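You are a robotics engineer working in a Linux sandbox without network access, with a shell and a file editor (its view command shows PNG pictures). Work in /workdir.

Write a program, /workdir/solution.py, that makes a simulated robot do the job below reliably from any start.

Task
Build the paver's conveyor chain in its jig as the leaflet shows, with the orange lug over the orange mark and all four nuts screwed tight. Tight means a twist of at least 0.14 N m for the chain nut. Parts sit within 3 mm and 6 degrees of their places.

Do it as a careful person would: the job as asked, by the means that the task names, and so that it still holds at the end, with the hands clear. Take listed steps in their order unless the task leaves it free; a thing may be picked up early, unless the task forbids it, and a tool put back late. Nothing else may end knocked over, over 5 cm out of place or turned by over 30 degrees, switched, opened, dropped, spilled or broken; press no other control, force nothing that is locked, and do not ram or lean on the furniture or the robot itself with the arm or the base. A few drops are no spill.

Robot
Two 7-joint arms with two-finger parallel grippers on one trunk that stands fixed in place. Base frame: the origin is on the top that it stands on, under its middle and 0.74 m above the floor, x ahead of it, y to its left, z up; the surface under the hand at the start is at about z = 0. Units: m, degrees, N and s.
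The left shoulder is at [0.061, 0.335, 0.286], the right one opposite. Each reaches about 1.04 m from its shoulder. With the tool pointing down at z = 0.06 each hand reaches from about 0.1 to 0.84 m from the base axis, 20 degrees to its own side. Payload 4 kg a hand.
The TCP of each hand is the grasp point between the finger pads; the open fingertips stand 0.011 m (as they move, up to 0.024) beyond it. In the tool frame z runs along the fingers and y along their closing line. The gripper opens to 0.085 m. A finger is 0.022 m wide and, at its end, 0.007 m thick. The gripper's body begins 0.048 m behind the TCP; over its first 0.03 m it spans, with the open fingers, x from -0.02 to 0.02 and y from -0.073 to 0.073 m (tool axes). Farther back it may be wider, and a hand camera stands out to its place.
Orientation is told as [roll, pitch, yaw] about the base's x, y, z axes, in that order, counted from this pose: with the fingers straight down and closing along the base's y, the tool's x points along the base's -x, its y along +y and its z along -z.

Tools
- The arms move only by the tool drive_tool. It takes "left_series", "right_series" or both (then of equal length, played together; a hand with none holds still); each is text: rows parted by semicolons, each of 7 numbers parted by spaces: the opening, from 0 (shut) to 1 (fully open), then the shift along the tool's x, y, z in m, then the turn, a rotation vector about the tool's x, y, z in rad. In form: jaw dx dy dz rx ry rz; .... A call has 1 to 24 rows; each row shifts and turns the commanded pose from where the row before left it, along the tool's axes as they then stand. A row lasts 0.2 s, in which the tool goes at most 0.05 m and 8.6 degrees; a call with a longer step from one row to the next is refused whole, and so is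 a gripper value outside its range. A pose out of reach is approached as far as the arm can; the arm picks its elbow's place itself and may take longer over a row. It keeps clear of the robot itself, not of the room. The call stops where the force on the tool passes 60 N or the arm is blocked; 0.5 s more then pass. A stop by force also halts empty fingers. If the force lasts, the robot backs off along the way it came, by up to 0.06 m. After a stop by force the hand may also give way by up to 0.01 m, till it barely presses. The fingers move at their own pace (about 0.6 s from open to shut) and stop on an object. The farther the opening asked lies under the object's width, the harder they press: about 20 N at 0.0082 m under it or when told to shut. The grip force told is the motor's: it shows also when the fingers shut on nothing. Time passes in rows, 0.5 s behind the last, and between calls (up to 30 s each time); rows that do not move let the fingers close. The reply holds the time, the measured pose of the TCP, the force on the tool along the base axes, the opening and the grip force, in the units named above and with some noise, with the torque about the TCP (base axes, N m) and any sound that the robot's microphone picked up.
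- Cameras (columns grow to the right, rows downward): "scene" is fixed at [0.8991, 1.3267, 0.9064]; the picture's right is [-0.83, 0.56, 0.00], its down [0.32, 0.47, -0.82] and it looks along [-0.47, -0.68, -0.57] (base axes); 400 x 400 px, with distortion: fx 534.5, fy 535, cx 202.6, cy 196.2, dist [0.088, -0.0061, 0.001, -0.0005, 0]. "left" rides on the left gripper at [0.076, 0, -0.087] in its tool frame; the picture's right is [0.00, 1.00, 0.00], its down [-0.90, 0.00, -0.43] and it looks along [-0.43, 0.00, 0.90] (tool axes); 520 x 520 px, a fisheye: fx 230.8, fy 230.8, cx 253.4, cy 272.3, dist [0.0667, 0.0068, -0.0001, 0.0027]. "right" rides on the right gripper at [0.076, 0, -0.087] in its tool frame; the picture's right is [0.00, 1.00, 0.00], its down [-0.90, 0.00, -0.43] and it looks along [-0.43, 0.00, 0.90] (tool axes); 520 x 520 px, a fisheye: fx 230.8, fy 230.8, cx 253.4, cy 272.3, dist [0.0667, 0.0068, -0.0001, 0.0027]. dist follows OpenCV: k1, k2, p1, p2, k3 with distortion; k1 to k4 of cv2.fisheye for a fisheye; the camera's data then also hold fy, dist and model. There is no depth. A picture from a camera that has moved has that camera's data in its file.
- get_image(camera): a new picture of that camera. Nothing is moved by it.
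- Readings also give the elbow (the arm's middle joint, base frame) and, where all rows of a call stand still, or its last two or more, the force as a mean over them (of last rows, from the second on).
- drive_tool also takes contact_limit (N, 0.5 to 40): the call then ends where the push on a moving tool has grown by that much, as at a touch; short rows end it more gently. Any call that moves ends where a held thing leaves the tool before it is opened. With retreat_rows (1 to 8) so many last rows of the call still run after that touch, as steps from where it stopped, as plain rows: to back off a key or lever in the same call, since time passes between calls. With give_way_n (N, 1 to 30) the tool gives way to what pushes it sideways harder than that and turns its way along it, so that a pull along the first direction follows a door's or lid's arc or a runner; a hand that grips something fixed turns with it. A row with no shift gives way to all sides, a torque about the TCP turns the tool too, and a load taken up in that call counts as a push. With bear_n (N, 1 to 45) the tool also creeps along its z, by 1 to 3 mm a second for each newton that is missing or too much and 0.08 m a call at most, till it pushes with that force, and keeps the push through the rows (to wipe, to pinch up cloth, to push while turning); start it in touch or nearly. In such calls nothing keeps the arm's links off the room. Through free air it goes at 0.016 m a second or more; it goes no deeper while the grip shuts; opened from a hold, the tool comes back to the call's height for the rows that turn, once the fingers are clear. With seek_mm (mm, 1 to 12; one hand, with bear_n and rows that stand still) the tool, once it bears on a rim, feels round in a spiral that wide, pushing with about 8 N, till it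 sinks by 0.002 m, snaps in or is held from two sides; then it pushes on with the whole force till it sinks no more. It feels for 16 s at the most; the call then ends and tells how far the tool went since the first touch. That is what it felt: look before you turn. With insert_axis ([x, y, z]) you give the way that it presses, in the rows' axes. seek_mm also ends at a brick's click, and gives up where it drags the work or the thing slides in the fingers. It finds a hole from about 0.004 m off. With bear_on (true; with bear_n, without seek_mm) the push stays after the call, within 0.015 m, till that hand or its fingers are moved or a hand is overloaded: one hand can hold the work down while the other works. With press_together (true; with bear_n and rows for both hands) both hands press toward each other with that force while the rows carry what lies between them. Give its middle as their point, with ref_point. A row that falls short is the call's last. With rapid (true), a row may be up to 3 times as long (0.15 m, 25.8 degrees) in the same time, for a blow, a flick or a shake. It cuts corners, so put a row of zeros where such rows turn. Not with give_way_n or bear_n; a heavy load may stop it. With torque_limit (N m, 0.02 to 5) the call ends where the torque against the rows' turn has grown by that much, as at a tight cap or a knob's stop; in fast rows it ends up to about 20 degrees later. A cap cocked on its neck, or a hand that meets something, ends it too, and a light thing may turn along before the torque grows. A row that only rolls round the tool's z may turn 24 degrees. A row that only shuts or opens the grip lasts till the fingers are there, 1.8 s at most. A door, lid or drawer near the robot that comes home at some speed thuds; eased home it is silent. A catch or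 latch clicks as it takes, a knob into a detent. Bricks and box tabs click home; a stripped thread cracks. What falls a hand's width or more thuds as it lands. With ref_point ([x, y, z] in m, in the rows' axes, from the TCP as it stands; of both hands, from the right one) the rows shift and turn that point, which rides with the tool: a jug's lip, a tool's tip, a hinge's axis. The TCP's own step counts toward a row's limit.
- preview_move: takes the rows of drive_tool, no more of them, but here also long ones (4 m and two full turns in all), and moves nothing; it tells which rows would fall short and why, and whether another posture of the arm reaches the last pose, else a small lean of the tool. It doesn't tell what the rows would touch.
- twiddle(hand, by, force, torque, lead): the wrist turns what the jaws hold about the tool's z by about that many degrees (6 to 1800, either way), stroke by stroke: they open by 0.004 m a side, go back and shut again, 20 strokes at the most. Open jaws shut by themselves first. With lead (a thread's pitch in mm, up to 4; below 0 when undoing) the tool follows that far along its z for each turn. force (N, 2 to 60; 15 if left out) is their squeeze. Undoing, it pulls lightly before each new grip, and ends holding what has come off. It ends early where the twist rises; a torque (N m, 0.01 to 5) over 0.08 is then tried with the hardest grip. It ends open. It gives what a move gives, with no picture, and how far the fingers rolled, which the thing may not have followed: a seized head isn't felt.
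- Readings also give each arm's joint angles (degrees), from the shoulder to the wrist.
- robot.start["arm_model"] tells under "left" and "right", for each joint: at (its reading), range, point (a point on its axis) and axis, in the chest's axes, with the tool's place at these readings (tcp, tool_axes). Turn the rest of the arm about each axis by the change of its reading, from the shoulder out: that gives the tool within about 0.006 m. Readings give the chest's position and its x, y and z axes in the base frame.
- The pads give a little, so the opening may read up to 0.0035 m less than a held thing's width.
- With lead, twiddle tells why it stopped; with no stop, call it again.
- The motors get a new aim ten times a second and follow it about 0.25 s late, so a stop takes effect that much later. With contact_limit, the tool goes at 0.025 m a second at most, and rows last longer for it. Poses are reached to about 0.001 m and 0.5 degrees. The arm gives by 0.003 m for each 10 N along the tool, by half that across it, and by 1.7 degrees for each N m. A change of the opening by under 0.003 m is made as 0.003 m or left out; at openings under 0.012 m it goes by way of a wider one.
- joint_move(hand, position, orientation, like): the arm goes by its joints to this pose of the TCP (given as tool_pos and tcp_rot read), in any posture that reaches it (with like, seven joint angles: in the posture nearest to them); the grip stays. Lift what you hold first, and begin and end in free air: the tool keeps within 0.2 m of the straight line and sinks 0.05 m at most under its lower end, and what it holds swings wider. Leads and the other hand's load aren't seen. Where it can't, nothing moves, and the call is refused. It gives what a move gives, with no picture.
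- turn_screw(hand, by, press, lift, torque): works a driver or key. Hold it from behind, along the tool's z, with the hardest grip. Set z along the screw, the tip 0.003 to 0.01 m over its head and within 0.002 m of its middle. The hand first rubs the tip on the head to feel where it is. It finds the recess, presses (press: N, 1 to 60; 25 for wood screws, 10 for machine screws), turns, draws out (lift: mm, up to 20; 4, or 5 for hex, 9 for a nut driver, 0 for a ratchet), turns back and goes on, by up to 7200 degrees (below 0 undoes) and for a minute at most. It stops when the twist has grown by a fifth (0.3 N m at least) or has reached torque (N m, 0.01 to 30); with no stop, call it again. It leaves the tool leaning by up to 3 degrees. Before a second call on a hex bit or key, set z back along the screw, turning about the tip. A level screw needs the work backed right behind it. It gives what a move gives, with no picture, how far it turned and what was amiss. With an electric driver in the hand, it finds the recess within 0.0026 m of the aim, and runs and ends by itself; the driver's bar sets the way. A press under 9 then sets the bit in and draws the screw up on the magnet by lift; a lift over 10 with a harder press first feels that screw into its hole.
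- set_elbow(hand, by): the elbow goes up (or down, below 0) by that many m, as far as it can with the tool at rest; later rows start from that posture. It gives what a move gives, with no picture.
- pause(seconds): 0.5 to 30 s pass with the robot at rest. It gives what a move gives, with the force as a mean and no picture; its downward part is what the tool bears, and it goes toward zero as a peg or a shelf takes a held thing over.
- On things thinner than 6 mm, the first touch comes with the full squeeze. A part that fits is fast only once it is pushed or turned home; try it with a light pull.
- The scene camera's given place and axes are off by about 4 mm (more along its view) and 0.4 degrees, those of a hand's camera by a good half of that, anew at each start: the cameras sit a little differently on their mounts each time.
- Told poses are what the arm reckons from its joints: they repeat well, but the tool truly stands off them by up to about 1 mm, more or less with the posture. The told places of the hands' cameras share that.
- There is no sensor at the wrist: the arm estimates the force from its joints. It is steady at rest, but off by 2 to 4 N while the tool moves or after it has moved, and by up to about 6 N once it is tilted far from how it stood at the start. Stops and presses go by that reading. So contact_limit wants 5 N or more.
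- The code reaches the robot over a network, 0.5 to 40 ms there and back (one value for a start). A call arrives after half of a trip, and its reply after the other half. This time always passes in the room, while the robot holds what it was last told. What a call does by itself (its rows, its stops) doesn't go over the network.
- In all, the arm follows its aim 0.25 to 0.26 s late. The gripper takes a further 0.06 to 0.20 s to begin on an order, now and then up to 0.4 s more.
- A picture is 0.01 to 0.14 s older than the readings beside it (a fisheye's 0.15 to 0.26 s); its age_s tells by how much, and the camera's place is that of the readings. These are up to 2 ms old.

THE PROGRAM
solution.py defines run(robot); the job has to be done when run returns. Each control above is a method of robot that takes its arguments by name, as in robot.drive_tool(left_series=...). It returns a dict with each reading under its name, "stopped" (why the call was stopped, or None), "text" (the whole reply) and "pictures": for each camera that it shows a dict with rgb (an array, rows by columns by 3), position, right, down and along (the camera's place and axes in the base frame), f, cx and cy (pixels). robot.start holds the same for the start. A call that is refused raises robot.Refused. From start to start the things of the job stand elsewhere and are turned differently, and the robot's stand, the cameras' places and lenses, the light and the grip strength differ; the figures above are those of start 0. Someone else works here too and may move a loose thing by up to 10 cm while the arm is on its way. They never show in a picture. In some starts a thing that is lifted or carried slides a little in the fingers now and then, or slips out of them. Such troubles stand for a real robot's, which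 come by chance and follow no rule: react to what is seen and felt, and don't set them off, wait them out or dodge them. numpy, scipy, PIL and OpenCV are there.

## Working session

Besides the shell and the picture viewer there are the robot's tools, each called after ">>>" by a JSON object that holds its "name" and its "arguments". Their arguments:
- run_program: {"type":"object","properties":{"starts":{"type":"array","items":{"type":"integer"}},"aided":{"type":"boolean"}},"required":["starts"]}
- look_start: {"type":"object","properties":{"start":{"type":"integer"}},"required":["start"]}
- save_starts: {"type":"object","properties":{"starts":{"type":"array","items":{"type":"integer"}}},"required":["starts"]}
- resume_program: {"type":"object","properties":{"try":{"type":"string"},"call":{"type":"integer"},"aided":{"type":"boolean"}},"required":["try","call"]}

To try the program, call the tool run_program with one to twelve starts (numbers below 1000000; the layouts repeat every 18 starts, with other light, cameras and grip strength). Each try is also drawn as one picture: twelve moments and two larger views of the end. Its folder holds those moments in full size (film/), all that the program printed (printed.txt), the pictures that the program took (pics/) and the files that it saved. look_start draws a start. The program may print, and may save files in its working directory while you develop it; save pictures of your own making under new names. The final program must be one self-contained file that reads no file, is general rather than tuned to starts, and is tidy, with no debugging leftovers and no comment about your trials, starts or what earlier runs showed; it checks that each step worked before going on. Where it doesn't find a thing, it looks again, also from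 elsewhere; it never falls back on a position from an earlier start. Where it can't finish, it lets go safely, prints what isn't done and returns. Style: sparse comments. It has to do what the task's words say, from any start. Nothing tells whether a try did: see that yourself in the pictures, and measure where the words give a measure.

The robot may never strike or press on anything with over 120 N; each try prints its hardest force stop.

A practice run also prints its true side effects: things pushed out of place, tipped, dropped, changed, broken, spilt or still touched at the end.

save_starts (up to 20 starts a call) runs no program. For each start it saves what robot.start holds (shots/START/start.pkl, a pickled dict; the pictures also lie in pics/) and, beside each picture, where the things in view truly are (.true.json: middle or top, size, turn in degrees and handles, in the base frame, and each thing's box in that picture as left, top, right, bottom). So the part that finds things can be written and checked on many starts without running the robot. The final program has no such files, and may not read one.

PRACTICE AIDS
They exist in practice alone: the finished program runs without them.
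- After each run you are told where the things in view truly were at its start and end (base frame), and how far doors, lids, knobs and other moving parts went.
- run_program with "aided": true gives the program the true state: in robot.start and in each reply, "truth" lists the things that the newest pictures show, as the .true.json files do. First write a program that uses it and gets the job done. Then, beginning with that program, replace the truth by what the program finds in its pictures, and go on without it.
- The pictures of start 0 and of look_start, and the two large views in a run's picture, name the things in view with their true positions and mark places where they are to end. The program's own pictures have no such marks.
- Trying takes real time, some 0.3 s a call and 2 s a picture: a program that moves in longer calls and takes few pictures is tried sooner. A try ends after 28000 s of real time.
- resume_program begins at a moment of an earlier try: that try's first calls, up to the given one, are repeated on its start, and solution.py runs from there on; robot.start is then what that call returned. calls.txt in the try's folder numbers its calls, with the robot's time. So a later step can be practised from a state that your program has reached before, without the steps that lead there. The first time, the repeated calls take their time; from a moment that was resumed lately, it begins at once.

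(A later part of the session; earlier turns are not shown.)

>>> {"name": "run_program", "arguments": {"starts": [1,4,5]}}

```text
start 1: the program ran to its end; ended at 207 s after 175 calls; force stops 0; side effects: none; picture: runs/010_start1/film.png
truly, at the start (base frame, m): pin link middle [0.558, 0.299, 0.032], turned -122.0 degrees; pin link middle [0.497, 0.478, 0.032], turned 52.0 degrees; bushed link middle [0.401, 0.518, 0.019], turned 12.0 degrees; inner side bar middle [0.231, 0.288, 0.016], turned -45.0 degrees; bushed link middle [0.327, 0.425, 0.019], turned -61.0 degrees; inner side bar middle [0.184, 0.241, 0.016], turned -45.0 degrees; bushed link middle [0.669, 0.507, 0.019], turned -8.0 degrees; inner side bar middle [0.138, 0.195, 0.016], turned -45.0 degrees; chain roller middle [0.139, 0.065, 0.013], turned -64.0 degrees; chain roller middle [0.129, -0.03, 0.013], turned -55.0 degrees; chain roller middle [0.281, -0.196, 0.013], turned 84.0 degrees; chain roller middle [0.292, 0.02, 0.013], turned 77.0 degrees; chain roller middle [0.153, -0.131, 0.013], turned 99.0 degrees; chain roller middle [0.234, -0.105, 0.013], turned 134.0 degrees; outer side bar middle [0.091, 0.148, 0.016], turned -45.0 degrees; slat lug bar middle [0.037, 0.093, 0.016], turned -45.0 degrees
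truly, at the end (base frame, m): pin link middle [0.432, 0.232, 0.018], turned -136.0 degrees; pin link middle [0.497, 0.478, 0.032], turned 52.0 degrees; bushed link middle [0.401, 0.518, 0.019], turned 12.0 degrees; inner side bar middle [0.231, 0.288, 0.016], turned -45.0 degrees; bushed link middle [0.327, 0.425, 0.019], turned -61.0 degrees; inner side bar middle [0.184, 0.241, 0.016], turned -45.0 degrees; bushed link middle [0.669, 0.507, 0.019], turned -8.0 degrees; inner side bar middle [0.138, 0.195, 0.016], turned -45.0 degrees; chain roller middle [0.139, 0.065, 0.013], turned -64.0 degrees; chain roller middle [0.129, -0.03, 0.013], turned -55.0 degrees; chain roller middle [0.281, -0.196, 0.013], turned 84.0 degrees; chain roller middle [0.292, 0.02, 0.013], turned 77.0 degrees; chain roller middle [0.153, -0.131, 0.013], turned 99.0 degrees; chain roller middle [0.234, -0.105, 0.013], turned 134.0 degrees; outer side bar middle [0.091, 0.148, 0.016], turned -45.0 degrees; slat lug bar middle [0.037, 0.093, 0.016], turned -45.0 degrees
Trying again: the pin link is not in the fingers.
Trying again: fitting the pin link was stopped: stopped in row 2 (left hand): the held thing left the tool; the commanded pose is now the measured one.
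Trying again: the right arm finds no way to its rest.
not done: the right arm finds no way to its rest

start 4: the program ran to its end; ended at 1379 s after 494 calls; force stops 0; side effects: none; picture: runs/010_start4/film.png
truly, at the start (base frame, m): pin link middle [0.51, 0.259, 0.032], turned -139.0 degrees; pin link middle [0.528, 0.531, 0.032], turned 107.0 degrees; bushed link middle [0.261, 0.417, 0.019], turned -45.0 degrees; inner side bar middle [0.231, 0.288, 0.016], turned -45.0 degrees; bushed link middle [0.386, 0.446, 0.019], turned -39.0 degrees; inner side bar middle [0.184, 0.241, 0.016], turned -45.0 degrees; bushed link middle [0.358, 0.559, 0.019], turned -138.0 degrees; inner side bar middle [0.138, 0.195, 0.016], turned -45.0 degrees; chain roller middle [0.146, 0.064, 0.013], turned -170.0 degrees; chain roller middle [0.18, -0.194, 0.013], turned 123.0 degrees; chain roller middle [0.314, -0.061, 0.013], turned -15.0 degrees; chain roller middle [0.183, -0.022, 0.013], turned 42.0 degrees; chain roller middle [0.14, -0.083, 0.013], turned -44.0 degrees; chain roller middle [0.316, 0.047, 0.013], turned 180.0 degrees; outer side bar middle [0.091, 0.148, 0.016], turned -45.0 degrees; slat lug bar middle [0.037, 0.093, 0.016], turned -45.0 degrees
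truly, at the end (base frame, m): pin link middle [0.394, 0.261, 0.042], turned -135.0 degrees; pin link middle [0.305, 0.171, 0.042], turned 45.0 degrees; bushed link middle [0.26, 0.126, 0.035], turned -135.0 degrees; inner side bar middle [0.44, 0.305, 0.05], turned 45.0 degrees; bushed link middle [0.35, 0.216, 0.035], turned -135.0 degrees; inner side bar middle [0.26, 0.127, 0.05], turned -135.0 degrees; bushed link middle [0.44, 0.305, 0.035], turned -135.0 degrees; inner side bar middle [0.35, 0.215, 0.05], turned 45.0 degrees; chain roller middle [0.283, 0.149, 0.035], turned -139.0 degrees; chain roller middle [0.372, 0.238, 0.035], turned -175.0 degrees; chain roller middle [0.237, 0.104, 0.035], turned -13.0 degrees; chain roller middle [0.328, 0.193, 0.035], turned 86.0 degrees; chain roller middle [0.462, 0.328, 0.035], turned -135.0 degrees; outer side bar middle [0.305, 0.171, 0.057], turned 45.0 degrees; slat lug bar middle [0.387, 0.268, 0.057], turned -135.0 degrees; chain nut middle [0.282, 0.149, 0.065], turned 135.0 degrees
Trying again: the pin link has moved.

start 5: the program ran to its end; ended at 283 s after 227 calls; force stops 0; side effects: chain roller is still touched; picture: runs/010_start5/film.png
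truly, at the start (base frame, m): pin link middle [0.295, 0.349, 0.032], turned -61.0 degrees; pin link middle [0.572, 0.463, 0.032], turned 120.0 degrees; bushed link middle [0.426, 0.495, 0.019], turned 53.0 degrees; inner side bar middle [0.231, 0.288, 0.016], turned -45.0 degrees; bushed link middle [0.299, 0.49, 0.019], turned 14.0 degrees; inner side bar middle [0.187, 0.244, 0.016], turned -44.0 degrees; bushed link middle [0.408, 0.661, 0.019], turned 60.0 degrees; inner side bar middle [0.138, 0.195, 0.016], turned -45.0 degrees; chain roller middle [0.262, -0.084, 0.013], turned 6.0 degrees; chain roller middle [0.257, 0.012, 0.013], turned 113.0 degrees; chain roller middle [0.166, -0.074, 0.013], turned 75.0 degrees; chain roller middle [0.321, -0.132, 0.013], turned 3.0 degrees; chain roller middle [0.158, 0.041, 0.013], turned -112.0 degrees; chain roller middle [0.029, 0.235, 0.013], turned -21.0 degrees; outer side bar middle [0.091, 0.148, 0.016], turned -45.0 degrees; slat lug bar middle [0.037, 0.093, 0.016], turned -45.0 degrees
truly, at the end (base frame, m): pin link middle [0.305, 0.171, 0.042], turned -135.0 degrees; pin link middle [0.395, 0.261, 0.042], turned 45.0 degrees; bushed link middle [0.35, 0.216, 0.035], turned 45.0 degrees; inner side bar middle [0.231, 0.288, 0.016], turned -45.0 degrees; bushed link middle [0.26, 0.125, 0.035], turned -136.0 degrees; inner side bar middle [0.187, 0.244, 0.016], turned -44.0 degrees; bushed link middle [0.44, 0.306, 0.035], turned 45.0 degrees; inner side bar middle [0.138, 0.195, 0.016], turned -45.0 degrees; chain roller middle [0.262, -0.084, 0.013], turned 6.0 degrees; chain roller middle [0.257, 0.012, 0.013], turned 113.0 degrees; chain roller middle [0.166, -0.074, 0.013], turned 75.0 degrees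; chain roller middle [0.464, 0.33, 0.102], turned 66.0 degrees; chain roller middle [0.158, 0.041, 0.013], turned -112.0 degrees; chain roller middle [0.029, 0.235, 0.013], turned -21.0 degrees; outer side bar middle [0.091, 0.148, 0.016], turned -45.0 degrees; slat lug bar middle [0.037, 0.093, 0.016], turned -45.0 degrees
Trying again: fitting the roller was stopped: stopped in row 2 (left hand): the force on the tool changed by as much as was asked; the commanded pose now lies on the row's line, as far along as the tool got.
Trying again: fitting the roller was stopped: stopped in row 3 (left hand): the force on the tool changed by as much as was asked; the commanded pose now lies on the row's line, as far along as the tool got.
Trying again: fitting the roller was stopped: stopped in row 2 (left hand): the force on the tool changed by as much as was asked; the commanded pose now lies on the row's line, as far along as the tool got.
Trying again: fitting the roller was stopped: stopped in row 3 (left hand): the force on the tool changed by as much as was asked; the commanded pose now lies on the row's line, as far along as the tool got.
Trying again: fitting the roller was stopped: stopped in row 2 (left hand): the force on the tool changed by as much as was asked; the commanded pose now lies on the row's line, as far along as the tool got.
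Trying again: fitting the roller was stopped: stopped in row 2 (left hand): the force on the tool changed by as much as was asked; the commanded pose now lies on the row's line, as far along as the tool got.
Trying again: fitting the roller was stopped: stopped in row 2 (left hand): the force on the tool changed by as much as was asked; the commanded pose now lies on the row's line, as far along as the tool got.
Trying again: fitting the roller was stopped: stopped in row 2 (left hand): the force on the tool changed by as much as was asked; the commanded pose now lies on the row's line, as far along as the tool got.
not done: the roller could not be fitted
```

```bash
cd /workdir && grep -A22 "STEP 0" runs/010_start1/dbg.txt | cut -c1-170; echo; grep -A14 "STEP 5" runs/010_start5/dbg.txt | cut -c1-150;  tail -12 runs/010_start5/dbg.txt | cut -c1-150; echo; grep -A200 "STEP 15" runs/010_start4/dbg.txt | grep -v "fit [bri]" | head -64 | cut -c1-330
```

```text
  88.1 STEP 0 pin link 1 0.01 call 80
  88.1  plan left [558.07 298.46   0.  ] cost 1.0 pitch 0 yaw 45 
 103.9   look 19 left [558.5 298.6 131.5] w 85.2
 103.9      fit pin link [558.07 298.46   0.  ] [-0.51  0.62 -0.  ] [ 0.   -0.   -0.59] 0.85
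 103.9      fit nut [525.19 409.06   0.  ] [ 0.65  0.39 -0.  ] [ 0.    0.   -1.48] 0.75
 108.6     drive 6 z 42.0 miss [ 0.03  0.36 -0.68] [0.05 0.09 0.04] F [-0.3  0.4  0.7] w 85.2 
 110.1     jaws 0 w 0.0 34.3 F [-0.3  0.5  1. ]
 110.1   TROUBLE in fetch : the pin link is not in the fingers
 111.4     jaws 0.085 w 84.8 0.0 F [-0.3  0.5  0.8]
 112.3     drive 2 z 100.4 miss [0.12 0.73 0.67] [0.13 0.03 0.04] F [-1.1 -1.1 -0.4] w 84.8 
 112.3  hunt [0.56 0.3  0.04]
 115.6   look 20 left [557.6 298.5 170.3] w 84.8
 115.6  search -> missing {}
 115.6  plan left [638.41 351.14   0.  ] cost 1.0 pitch 0 yaw 45 
 119.5   look 21 left [638.7 351.1 132. ] w 84.8
 119.5      fit nut [524.68 408.5   -0.  ] [-0.1   0.42 -0.  ] [ 0.    0.   -1.03] 0.77
 119.5      fit nut [587.14 464.81   0.  ] [-0.64 -1.57 -0.  ] [-0.    0.    0.39] 0.77
 119.5      fit pin link [638.41 351.14   0.  ] [-0.95  0.6  -0.  ] [ 0.   -0.    0.26] 0.82
 124.2     drive 6 z 42.0 miss [ 0.21 -0.17  0.02] [0.05 0.08 0.04] F [-1.7 -1.6  0.5] w 84.8 
 125.7     jaws 0 w 75.6 43.1 F [-1.2 -1.6  0.1]
 126.9     drive 3 z 132.0 miss [-0.01  0.06 -0.18] [-0.12  0.19 -0.21] F [-0.5 -0.9 -1.7] w 75.6 
 129.6   look 22 left [341.5 271.3 132.7] w 75.6
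 129.6      fit pin link [341.64 271.26  90.2 ] [-1.44  1.01 -0.88] [ 0.42 -0.09  0.62] 0.82

 218.3 STEP 5 roller 2.5 0.022 call 164
 218.3  plan left [ 319.77 -131.4     0.  ] cost 0.6 pitch 0 yaw -135 
 228.3   look 34 left [ 319.6 -131.1  117.6] w 46.2
 228.3      fit roller [ 319.77 -131.4     0.  ] [-1.16 -0.48 -0.  ] [-0.   -0.   -0.06] 0.85
 228.3      fit roller [260.96 -82.65   0.  ] [ 1.55  0.99 -0.  ] [ 0.   -0.   -0.04] 0.93
 233.0     drive 6 z 28.4 miss [ 0.35  0.06 -0.83] [-0.1   0.03 -0.04] F [0.  1.4 0.6] w 46.2 
 233.9     jaws 0 w 31.4 44.8 F [0.  1.6 0.7]
 235.2     drive 3 z 118.4 miss [0.33 0.4  0.07] [-0.1   0.03 -0.11] F [ 0.6 -0.1 -1.5] w 31.4 
 240.1   look 35 left [452.3 276.1 116.5] w 31.4
 240.1      fit roller [452.15 275.88  88.9 ] [ 0.19 -1.08 -0.24] [ 0.01 -1.1  -0.  ] 0.71
 240.1      fit jig [349.   216.66   0.65] [ 0.49  1.03 -0.43] [-0. -0.  0.] 0.52
 240.1      fit pin link [394.04 262.87  10.22] [0.   0.03 0.  ] [ 0.   -0.    0.02] 0.81
 240.1      fit bushed link [438.83 307.45  16.22] [-0.11 -0.08 -0.  ] [-0.   -0.   -0.01] 0.73
 241.2     drive 2 z 117.5 miss [ 0.4  -0.07 -0.63] [-0.01 -0.   -0.  ] F [ 0.9  0.6 -1.9] w 31.4 
 243.2     drive 9 z 50.1 miss [ 3.9   1.63 44.54] [ 0.98 -2.13  0.07] F [0.4 0.2 1.3] w 31.4 stopped in row 2 (left hand): the force on the tool chan
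 278.1     drive 2 z 118.9 miss [-0.13 -0.8  -0.25] [-0.24  0.31 -0.26] F [ 0.5  1.8 -0.7] w 31.4 
 278.9   look 42 left [451.9 275.3 118.5] w 31.4
 278.9      fit roller [450.86 275.54  89.56] [ 0.16 -0.08 -0.18] [-0.01  0.14  0.  ] 0.79
 278.9      fit jig [348.67 217.64   0.22] [ 0.07  0.05 -0.02] [ 0.   -0.    0.04] 0.50
 278.9      fit pin link [394.1  262.84  10.2 ] [0.01 0.04 0.  ] [-0.    0.    0.03] 0.81
 278.9      fit bushed link [438.99 307.53  16.2 ] [ 0.02 -0.03 -0.  ] [-0.    0.    0.04] 0.64
 279.9     drive 2 z 118.9 miss [ 0.22 -0.03 -0.56] [-0.28  0.22  0.1 ] F [ 0.5  0.2 -2.4] w 31.4 
 282.0     drive 9 z 51.3 miss [ 2.02  0.77 44.28] [ 0.71 -1.06  0.19] F [-0.2 -0.1  2.6] w 31.4 stopped in row 2 (left hand): the force on the tool c
 282.0   TROUBLE in mount : fitting the roller was stopped: stopped in row 2 (left hand): the force on the tool changed by as much as was asked; the c
 282.7     drive 1 z 118.3 miss [-1.   -0.7  -1.26] [-0.7   1.13 -0.09] F [ 0.5  1.4 -1.4] w 31.4 
 282.7   TROUBLE in step : the roller could not be fitted
 282.7 END real 333

 483.7 STEP 15 lug bar 1 0.054 call 346
 483.7  plan left [45.78 98.64 13.  ] cost 2.3 pitch 20 yaw 165 ('STAGING', array([ 0.21, -0.07,  0.  ]), Grip(point=(0.036, 0), yaw=180, width=0.036, low=0.0015, high=0.006, firm=False))
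 496.6   look 65 left [ 21.7 123.2 116.8] w 49.6
 496.6      fit lug bar [45.78 98.64 13.  ] [ 0.97  0.11 -0.  ] [-0.   -0.    0.26] 0.86
 500.8     drive 5 z 39.9 miss [ 0.67 -0.19 -0.37] [ 0.14  0.14 -0.2 ] F [ 0.3 -1.6 -0.9] w 49.6 
 502.4     jaws 0 w 36.0 25.8 F [ 1.2 -1.3 -0.7]
 503.6     drive 3 z 116.9 miss [ 0.2  -0.8   0.53] [0.14 0.14 0.07] F [-0.2 -1.5 -2.7] w 36.0 
 506.9   look 66 left [178.1 -58.8 116.1] w 36.0
 511.5     drive 6 z 26.5 miss [ 0.54 -0.39  0.6 ] [-0.12 -0.07  0.23] F [0.5 0.5 1.1] w 36.0 
 512.4     jaws 0.05 w 50.4 0.1 F [ 0.6  0.  -0.4]
 513.4     drive 2 z 112.6 miss [1.   0.64 0.19] [-0.22 -0.14  0.35] F [-0.5  0.5 -1.1] w 50.4 
 513.4  plan left [210.51 -67.88   0.  ] cost 0.7 pitch 0 yaw 45 
 521.3   look 67 left [208.1 -78.6 110.7] w 72.4
 521.3      fit lug bar [210.51 -67.88   0.  ] [-0.67  0.83 -0.  ] [0.   0.   0.71] 0.77
 526.0     drive 6 z 20.7 miss [ 0.37  0.31 -0.2 ] [ 0.05  0.19 -0.21] F [ 0.6 -0.4  0.5] w 72.4 
 527.6     jaws 0 w 57.6 26.5 F [ 0.6 -0.5  0.9]
 528.9     drive 3 z 110.7 miss [ 0.73 -0.2   0.4 ] [ 0.27  0.24 -0.  ] F [-1.5 -1.  -1.3] w 57.6 
 533.1   look 68 left [400.3 321.2 110.9] w 57.6
 533.1      fit lug bar [408.23 313.68  90.46] [ 0.15 -0.84  0.08] [-0.01  0.37 -0.29] 0.64
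 533.1      fit jig [351.65 215.11   0.2 ] [-0.67 -0.21 -0.34] [-0.   -0.   -0.05] 0.82
 533.1      fit pin link [397.05 259.61   9.86] [-0.16  0.04 -0.  ] [ 0.   -0.    0.01] 0.82
 534.4     drive 2 z 110.4 miss [-0.34  0.11  0.2 ] [ 0.37 -0.1  -0.08] F [ 1.1 -0.3 -0.7] w 57.6 
 537.3     drive 9 z 74.2 miss [-0.24 -0.19  0.12] [ 0.08 -0.1  -0.08] F [1.2 0.1 0.2] w 57.6 
 538.4     jaws 0.072 w 72.4 0.1 F [1.2 0.  1.8]
 539.1     drive 1 z 105.4 miss [0.08 0.43 0.88] [ 0.08 -0.23  0.03] F [-0.6 -0.7 -1.6] w 72.4 
 539.9   look 69 left [388.2 267.6 106. ] w 72.4
 539.9      fit jig [351.32 214.48  -0.14] [0.08 0.3  0.28] [-0.   -0.    0.02] 0.77
 539.9      fit pin link [396.73 259.81  10.14] [-0.05 -0.04  0.  ] [ 0. -0. -0.] 0.79
 539.9      fit lug bar [396.73 259.75  54.14] [-0.39 -0.38 -0.23] [-0.3   1.14 -0.21] 0.83
 539.9      fit lug bar [396.73 259.75  54.14] [-0.48 -0.32 -0.  ] [-0.    0.   -0.12] 0.80
 539.9  VERDICT lug bar [-0.39 -0.38 -0.23] [-0.3   1.14 -0.21] 0.83
 539.9 STEP 16 nut 1.5 0.06 call 380
 539.9  plan left [522.24 428.59  -0.  ] cost 1.0 pitch 0 yaw -135 
 549.2   look 70 left [522.5 429.  116.5] w 33.2
 549.2      fit nut [522.24 428.59  -0.  ] [ 0.09  0.18 -0.  ] [-0.    0.    0.02] 0.90
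 553.8     drive 6 z 26.3 miss [-0.02  0.53  0.18] [-0.09  0.04 -0.04] F [-0.8 -0.5  1.1] w 33.2 
 555.0     jaws 0 w 18.8 25.5 F [-0.8 -0.7  1.2]
 556.8     drive 3 z 116.3 miss [-0.74  0.31 -0.72] [-0.09  0.04 -0.02] F [-0.8 -1.3 -1.1] w 18.8 
 560.1   look 71 left [410.3 230.9 117.1] w 18.8
 560.1      fit nut [409.93 230.53  90.6 ] [0.81 0.84 0.01] [-0.01 -0.4  -0.44] 0.84
 560.1      fit jig [351.16 214.75   0.14] [ 0.19  0.04 -0.35] [0.   0.   0.03] 0.73
 560.1      fit pin link [396.81 259.94   9.8 ] [-0.02 -0.04 -0.  ] [ 0.   -0.   -0.02] 0.46
 560.1      fit lug bar [396.7  259.37  53.8 ] [ 0.15 -0.16  0.  ] [ 0.    0.   -0.03] 0.80
 562.1     drive 2 z 116.5 miss [ 1.24 -0.57  0.16] [ 0.15 -0.13 -0.1 ] F [-0.7  0.3 -2.2] w 18.8 
 564.2     drive 8 z 92.3 miss [-0.46 -0.77  5.8 ] [ 0.15 -0.13 -0.1 ] F [-1.3 -0.2  1.8] w 18.8 stopped in row 6 (left hand): the force on the tool changed by as much as was asked; the commanded pose now lies on the row's line, as far along as the tool got
 564.9   look 72 left [419.3 283.1  98.1] w 18.8
 564.9     twiddle {'hand': 'left', 'by': 1800, 'torque': 0.25, 'lead': 1.75} [0.4183, 0.2829, 0.0942] [0.6, -0.4, -55.9] 0.0292 None | ['fingers rolled: 1000.0', 'strokes: 6']
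 629.1   look 73 left [418.3 282.9  94.2] w 18.8
 629.1     twiddle {'hand': 'left', 'by': 1800, 'torque': 0.25, 'lead': 1.75} [0.4172, 0.2832, 0.0886] [0.2, -0.9, -55.8] 0.0292 None | ['fingers rolled: 900.0', 'strokes: 6']
 700.2   look 74 left [417.2 283.2  88.6] w 18.8
 700.2     twiddle {'hand': 'left', 'by': 1800, 'torque': 0.25, 'lead': 1.75} [0.4168, 0.283, 0.0858] [-0.8, 0.5, 109.4] 0.0292 the twist at the wrist rose to the torque asked for | ['fingers rolled: 543.0', 'strokes: 6', 'stopped: the twist at the wrist rose to the torque asked for']
 761.6   look 75 left [416.8 283.   85.7] w 19.2
 762.8     jaws 0.033 w 33.2 0.0 F [ 0.7 -0.3 -0.3]
 763.5     drive 1 z 113.7 miss [ 0.1  -0.1   0.33] [ 0.03 -0.09  0.  ] F [ 0.  -0.1 -0.5] w 33.2 
 764.2   look 76 left [416.8 282.7 113.8] w 33.2
 764.2      fit jig [351.27 214.92  -0.2 ] [-0.41 -0.18  0.37] [-0.  -0.   0.1] 0.76
 764.2      fit pin link [396.58 259.56  10.17] [-0.16  0.3   0.  ] [-0.   -0.    0.02] 0.72
 764.2      fit lug bar [396.67 259.03  54.17] [-0.16  0.59  0.  ] [-0.   -0.    0.08] 0.58
 764.2      fit nut [418.86 282.3   60.17] [ 0.5  -0.34 -0.12] [-0.27  0.19 -0.03] 0.75
 764.2      fit nut [418.86 282.3   60.17] [ 0.56 -0.2  -0.  ] [-0.    0.   -0.03] 0.75
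 764.2  VERDICT nut [ 0.5  -0.34 -0.12] [-0.27  0.19 -0.03] 0.75
 764.2 STEP 17 nut 0.5 0.06 call 410
 764.2  plan left [722.88 335.26   0.  ] cost 1.0 pitch 0 yaw -135 
 769.3   look 77 left [722.4 335.9 116.1] w 33.2
```

```bash
cd /workdir && ls -la && ls runs && wc -l src/*.py dev/*.py && cat build.sh resume.sh
```

```text
total 112
drwxr-xr-x  9 agent agent  4096 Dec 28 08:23 .
drwxr-xr-x 22 root  root   4096 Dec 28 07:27 ..
-rwxr-xr-x  1 agent agent   178 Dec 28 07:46 build.sh
drwxr-xr-x  2 agent agent  4096 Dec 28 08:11 dev
drwxr-xr-x  2 agent agent  4096 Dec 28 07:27 pics
-rwxr-xr-x  1 agent agent   370 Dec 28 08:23 resume.sh
drwxr-xr-x 27 agent agent  4096 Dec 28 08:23 runs
drwxr-xr-x 20 agent agent  4096 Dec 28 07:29 shots
-rw-r--r--  1 agent agent 67918 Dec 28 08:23 solution.py
drwxr-xr-x  2 agent agent  4096 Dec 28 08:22 src
drwxr-xr-x  3 agent agent  4096 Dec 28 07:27 start0
drwxr-xr-x  2 agent agent  4096 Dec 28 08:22 tmp
002_start0
003_start0
004_start0
005_start0
006_start3
007_start1
007_start13
007_start4
008_start0
008_start10
008_start11
008_start12
008_start16
008_start17
008_start3
008_start5
008_start6
008_start7
008_start8
008_start9
009_start1
009_start4
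010_start1
010_start4
010_start5
  160 src/10_geom.py
   42 src/15_parts.py
  258 src/20_vision.py
  214 src/25_find.py
  244 src/30_arm.py
  101 src/40_plan.py
  359 src/50_job.py
   45 dev/base0.py
   83 dev/dbg.py
   16 dev/e1.py
   32 dev/e2.py
   31 dev/e3.py
   27 dev/e4.py
   32 dev/e5.py
   13 dev/kin0.py
 1657 total
#!/bin/bash
# usage: build.sh [extra files]  -> solution.py ; also tmp/sol.py for offline tests
cd /workdir; cat src/[0-9]*.py "$@" > solution.py; cat src/[0-9]*.py > tmp/sol.py
#!/bin/bash
# usage: resume.sh run step [until] [extra]
cd /workdir; python - "$@" <<'P'
import sys,pickle
S=pickle.load(open(f'runs/{sys.argv[1]}/states.pkl','rb'))[int(sys.argv[2])];S['until']=int(sys.argv[3]) if len(sys.argv)>3 else 99
open('tmp/resume.py','w').write(f'_RESUME={pickle.dumps(S)!r}\n');print('call',S['call'])
P
./build.sh dev/dbg.py tmp/resume.py $4
```

```bash
cd /workdir && cat src/00*.py src/10_geom.py src/15_parts.py
```

```text
"""Builds the paver's conveyor chain in its jig.

The hand cameras are calibrated on the jig. Parts are found and measured by fitting their
known shapes to picture edges, on the bench, in the fingers and after each is fitted.
Lengths are in m; angles are in degrees unless they are joint angles or rotation vectors.
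"""
import functools
import itertools
from typing import NamedTuple

import cv2
import numpy as np
from scipy.spatial.transform import Rotation

UP = np.array([0.0, 0.0, 1.0])
TOOL_DOWN = np.diag([-1.0, 1.0, -1.0])


class Trouble(Exception):
    """A step did not work and may be tried again."""


# ---------------------------------------------------------------- geometry

def turn(vector):
    return cv2.Rodrigues(np.asarray(vector, float))[0]


def turn_vector(matrix):
    return Rotation.from_matrix(matrix).as_rotvec()


def about(axis, degrees):
    return turn(np.eye(3)["xyz".index(axis)] * np.radians(degrees))


def swing(source, target):
    """The least turn that takes one unit vector to another, as a rotation vector."""
    axis = np.cross(source, target)
    sine = np.linalg.norm(axis)
    return axis * np.arctan2(sine, source @ target) / max(sine, 1e-9)


def norm(vectors):
    return np.linalg.norm(vectors, axis=-1)


def wrap(degrees, period=360):
    return (degrees + period / 2) % period - period / 2


class Pose:
    def __init__(self, p=(0, 0, 0), R=np.eye(3)):
        self.p, self.R = np.array(p, float), np.array(R, float)

    def __matmul__(self, other):
        return Pose(self(other.p), self.R @ other.R)

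    def __call__(self, points):
        return np.asarray(points) @ self.R.T + self.p

    def local(self, points):
        return (np.asarray(points) - self.p) @ self.R

    def inverse(self):
        return Pose(-self.p @ self.R, self.R.T)

    def shifted(self, shift):
        return Pose(self.p + shift, self.R)

    def nudged(self, step):
        """Shifted by step[:3] and turned about its origin by step[3:], in its own axes."""
        return self @ Pose(step[:3], turn(step[3:]))

    @property
    def yaw(self):
        return np.degrees(np.arctan2(self.R[1, 0], self.R[0, 0]))

    @property
    def heading(self):
        """Level axes whose y runs along this pose's y."""
        return about("z", np.degrees(np.arctan2(-self.R[0, 1], self.R[1, 1])))

    @property
    def tilt(self):
        return np.degrees(np.arccos(np.clip(self.R[2, 2], -1, 1)))


def level(x, y, z=0.0, yaw=0.0):
    return Pose((x, y, z), about("z", yaw))


def pointing_down(yaw, pitch=0.0):
    return about("z", yaw) @ TOOL_DOWN @ about("y", pitch)


class Solid:
    """A convex polygon grown by a radius and drawn out from z0 to z1, with bores (x, y, r)."""

    def __init__(self, corners, radius, z0, z1, bores=(), chamfer=0.0):
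        self.corners = np.array(corners, float).reshape(-1, 2)
        self.sides = np.roll(self.corners, -1, axis=0) - self.corners
        self.radius, self.z0, self.z1 = radius, z0, z1
        self.bores, self.chamfer = bores, chamfer
        self.low = np.append(self.corners.min(0) - radius, z0)
        self.high = np.append(self.corners.max(0) + radius, z1)

    def distance(self, points):
        offset = points[..., None, :2] - self.corners
        along = (offset * self.sides).sum(-1) / np.maximum((self.sides ** 2).sum(-1), 1e-12)
        flat = norm(offset - np.clip(along, 0, 1)[..., None] * self.sides).min(-1)
        if len(self.corners) > 2:
            left = self.sides[:, 0] * offset[..., 1] - self.sides[:, 1] * offset[..., 0]
            flat = np.where((left > 0).all(-1), -flat, flat)
        flat = flat - self.radius
        for x, y, r in self.bores:
            flat = np.maximum(flat, r - norm(points[..., :2] - (x, y)))
        tall = np.maximum(self.z0 - points[..., 2], points[..., 2] - self.z1)
        outside = np.hypot(np.maximum(flat, 0), np.maximum(tall, 0))
        return outside + np.minimum(np.maximum(flat, tall), 0)


def block(x0, x1, y0, y1, z0, z1, radius=0.0):
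    x0, x1, y0, y1 = x0 + radius, x1 - radius, y0 + radius, y1 - radius
    return Solid([(x0, y0), (x1, y0), (x1, y1), (x0, y1)], radius, z0, z1)


class Body:
    def __init__(self, solids, pose=Pose()):
        self.solids, self.pose = solids, pose
        self.extent = max(norm(np.maximum(-solid.low, solid.high)) for solid in solids)

    def distance(self, points):
        points = self.pose.local(points)
        return np.min([solid.distance(points) for solid in self.solids], axis=0)


def rod(a, b, radius):
    a, b = np.array(a, float), np.array(b, float)
    length = norm(b - a)
    return Body([Solid((0, 0), radius, 0, length)], Pose(a, turn(swing(UP, (b - a) / length))))


def gaps(balls, bodies, enough=0.03):
    """The gap between balls (rows of x, y, z, radius) and each body, up to what is enough."""
    found = np.full(len(bodies), enough)
    for index, body in enumerate(bodies):
        near = balls[norm(balls[:, :3] - body.pose.p) - balls[:, 3] < body.extent + enough]
        if len(near):
            found[index] = min(enough, (body.distance(near[:, :3]) - near[:, 3]).min())
    return found


def clearance(balls, bodies):
    return gaps(balls, bodies).min(initial=1.0)


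def carried(pose, balls):
    return np.column_stack([pose(balls[:, :3]), balls[:, 3]])


# ---------------------------------------------------------------- the parts

PITCH, PLATE = 0.064, 0.006
HOLES = [(-PITCH / 2, 0), (PITCH / 2, 0)]
BASE_TOP, DECK_TOP, RACK_TOP = 0.01, 0.016, 0.013


def plate(bore=None):
    return Solid(HOLES, 0.018, 0, PLATE, [(x, y, bore) for x, y in HOLES] if bore else [])


SHAPES = {
    "pin link": [plate()] + [Solid(hole, 0.006, PLATE, 0.064, chamfer=0.001) for hole in HOLES],
    "bushed link": [plate(0.0067)] + [Solid(hole, 0.01, PLATE, 0.038, [(*hole, 0.0067)]) for hole in HOLES],
    "roller": [Solid((0, 0), 0.016, 0, 0.025, [(0, 0, 0.0108)])],
    "inner bar": [plate(0.0108)],
    "outer bar": [plate(0.007)],
    "lug bar": [plate(0.007), Solid([(-0.016, 0.013), (0.016, 0.013), (0, 0.031)], 0.009, 0, PLATE,
                                    [(0, 0.029, 0.005)])],
    "nut": [Solid([(0.01097 * np.cos(a), 0.01097 * np.sin(a)) for a in np.arange(6) * np.pi / 3],
                  0, 0, 0.011, [(0, 0, 0.0065)])],
}
COUNTS = {"pin link": 2, "bushed link": 3, "roller": 6, "inner bar": 3, "outer bar": 1, "lug bar": 1, "nut": 4}
SYMMETRY = {**dict.fromkeys(SHAPES, 180), "roller": 1, "lug bar": 360, "nut": 60}
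MARK = block(0.0335, 0.094, 0.033, 0.0445, BASE_TOP, BASE_TOP)
POSTS = [Solid((side * 2.5 * PITCH, 0), 0.006, DECK_TOP, 0.052, chamfer=0.001) for side in (-1, 1)]
JIG = [block(-0.21, 0.21, -0.05, 0.05, 0, BASE_TOP, 0.008), MARK, *POSTS,
       block(-0.1855, 0.1855, -0.028, 0.028, BASE_TOP, DECK_TOP),
       *[block(x - 0.0524, x + 0.0524, -0.0203, 0.0203, DECK_TOP, DECK_TOP) for x in (-PITCH, PITCH)]]
DECK = [block(-0.1855, 0.1855, -0.028, 0.028, 0, DECK_TOP - 0.0005), *POSTS]
LEAFLET = [block(-0.22, 0.22, -0.25, 0.006, 0, 0.305)]
BENCH = Body([block(-1.5, 1.5, -1.5, 1.5, -0.1, 0)])
RIMS = {"pin link": [DECK_TOP], "bushed link": [0.074, 0.052], "roller": [0.054], "inner bar": [0.054],
        "outer bar": [0.074], "lug bar": [0.074], "nut": [0.074]}
RECIPE = [
    *[("pin link", u, BASE_TOP) for u in (1, -1)],
    *[("bushed link", u, DECK_TOP) for u in (0, 2, -2)],
    *[("roller", u, DECK_TOP + PLATE) for u in (2.5, 1.5, 0.5, -0.5, -1.5, -2.5)],
    *[("inner bar", u, 0.047) for u in (2, 0, -2)],
    ("outer bar", -1, 0.054), ("lug bar", 1, 0.054),
    *[("nut", u, 0.06) for u in (1.5, 0.5, -0.5, -1.5)]]cat: 'src/00*.py': No such file or directory
```

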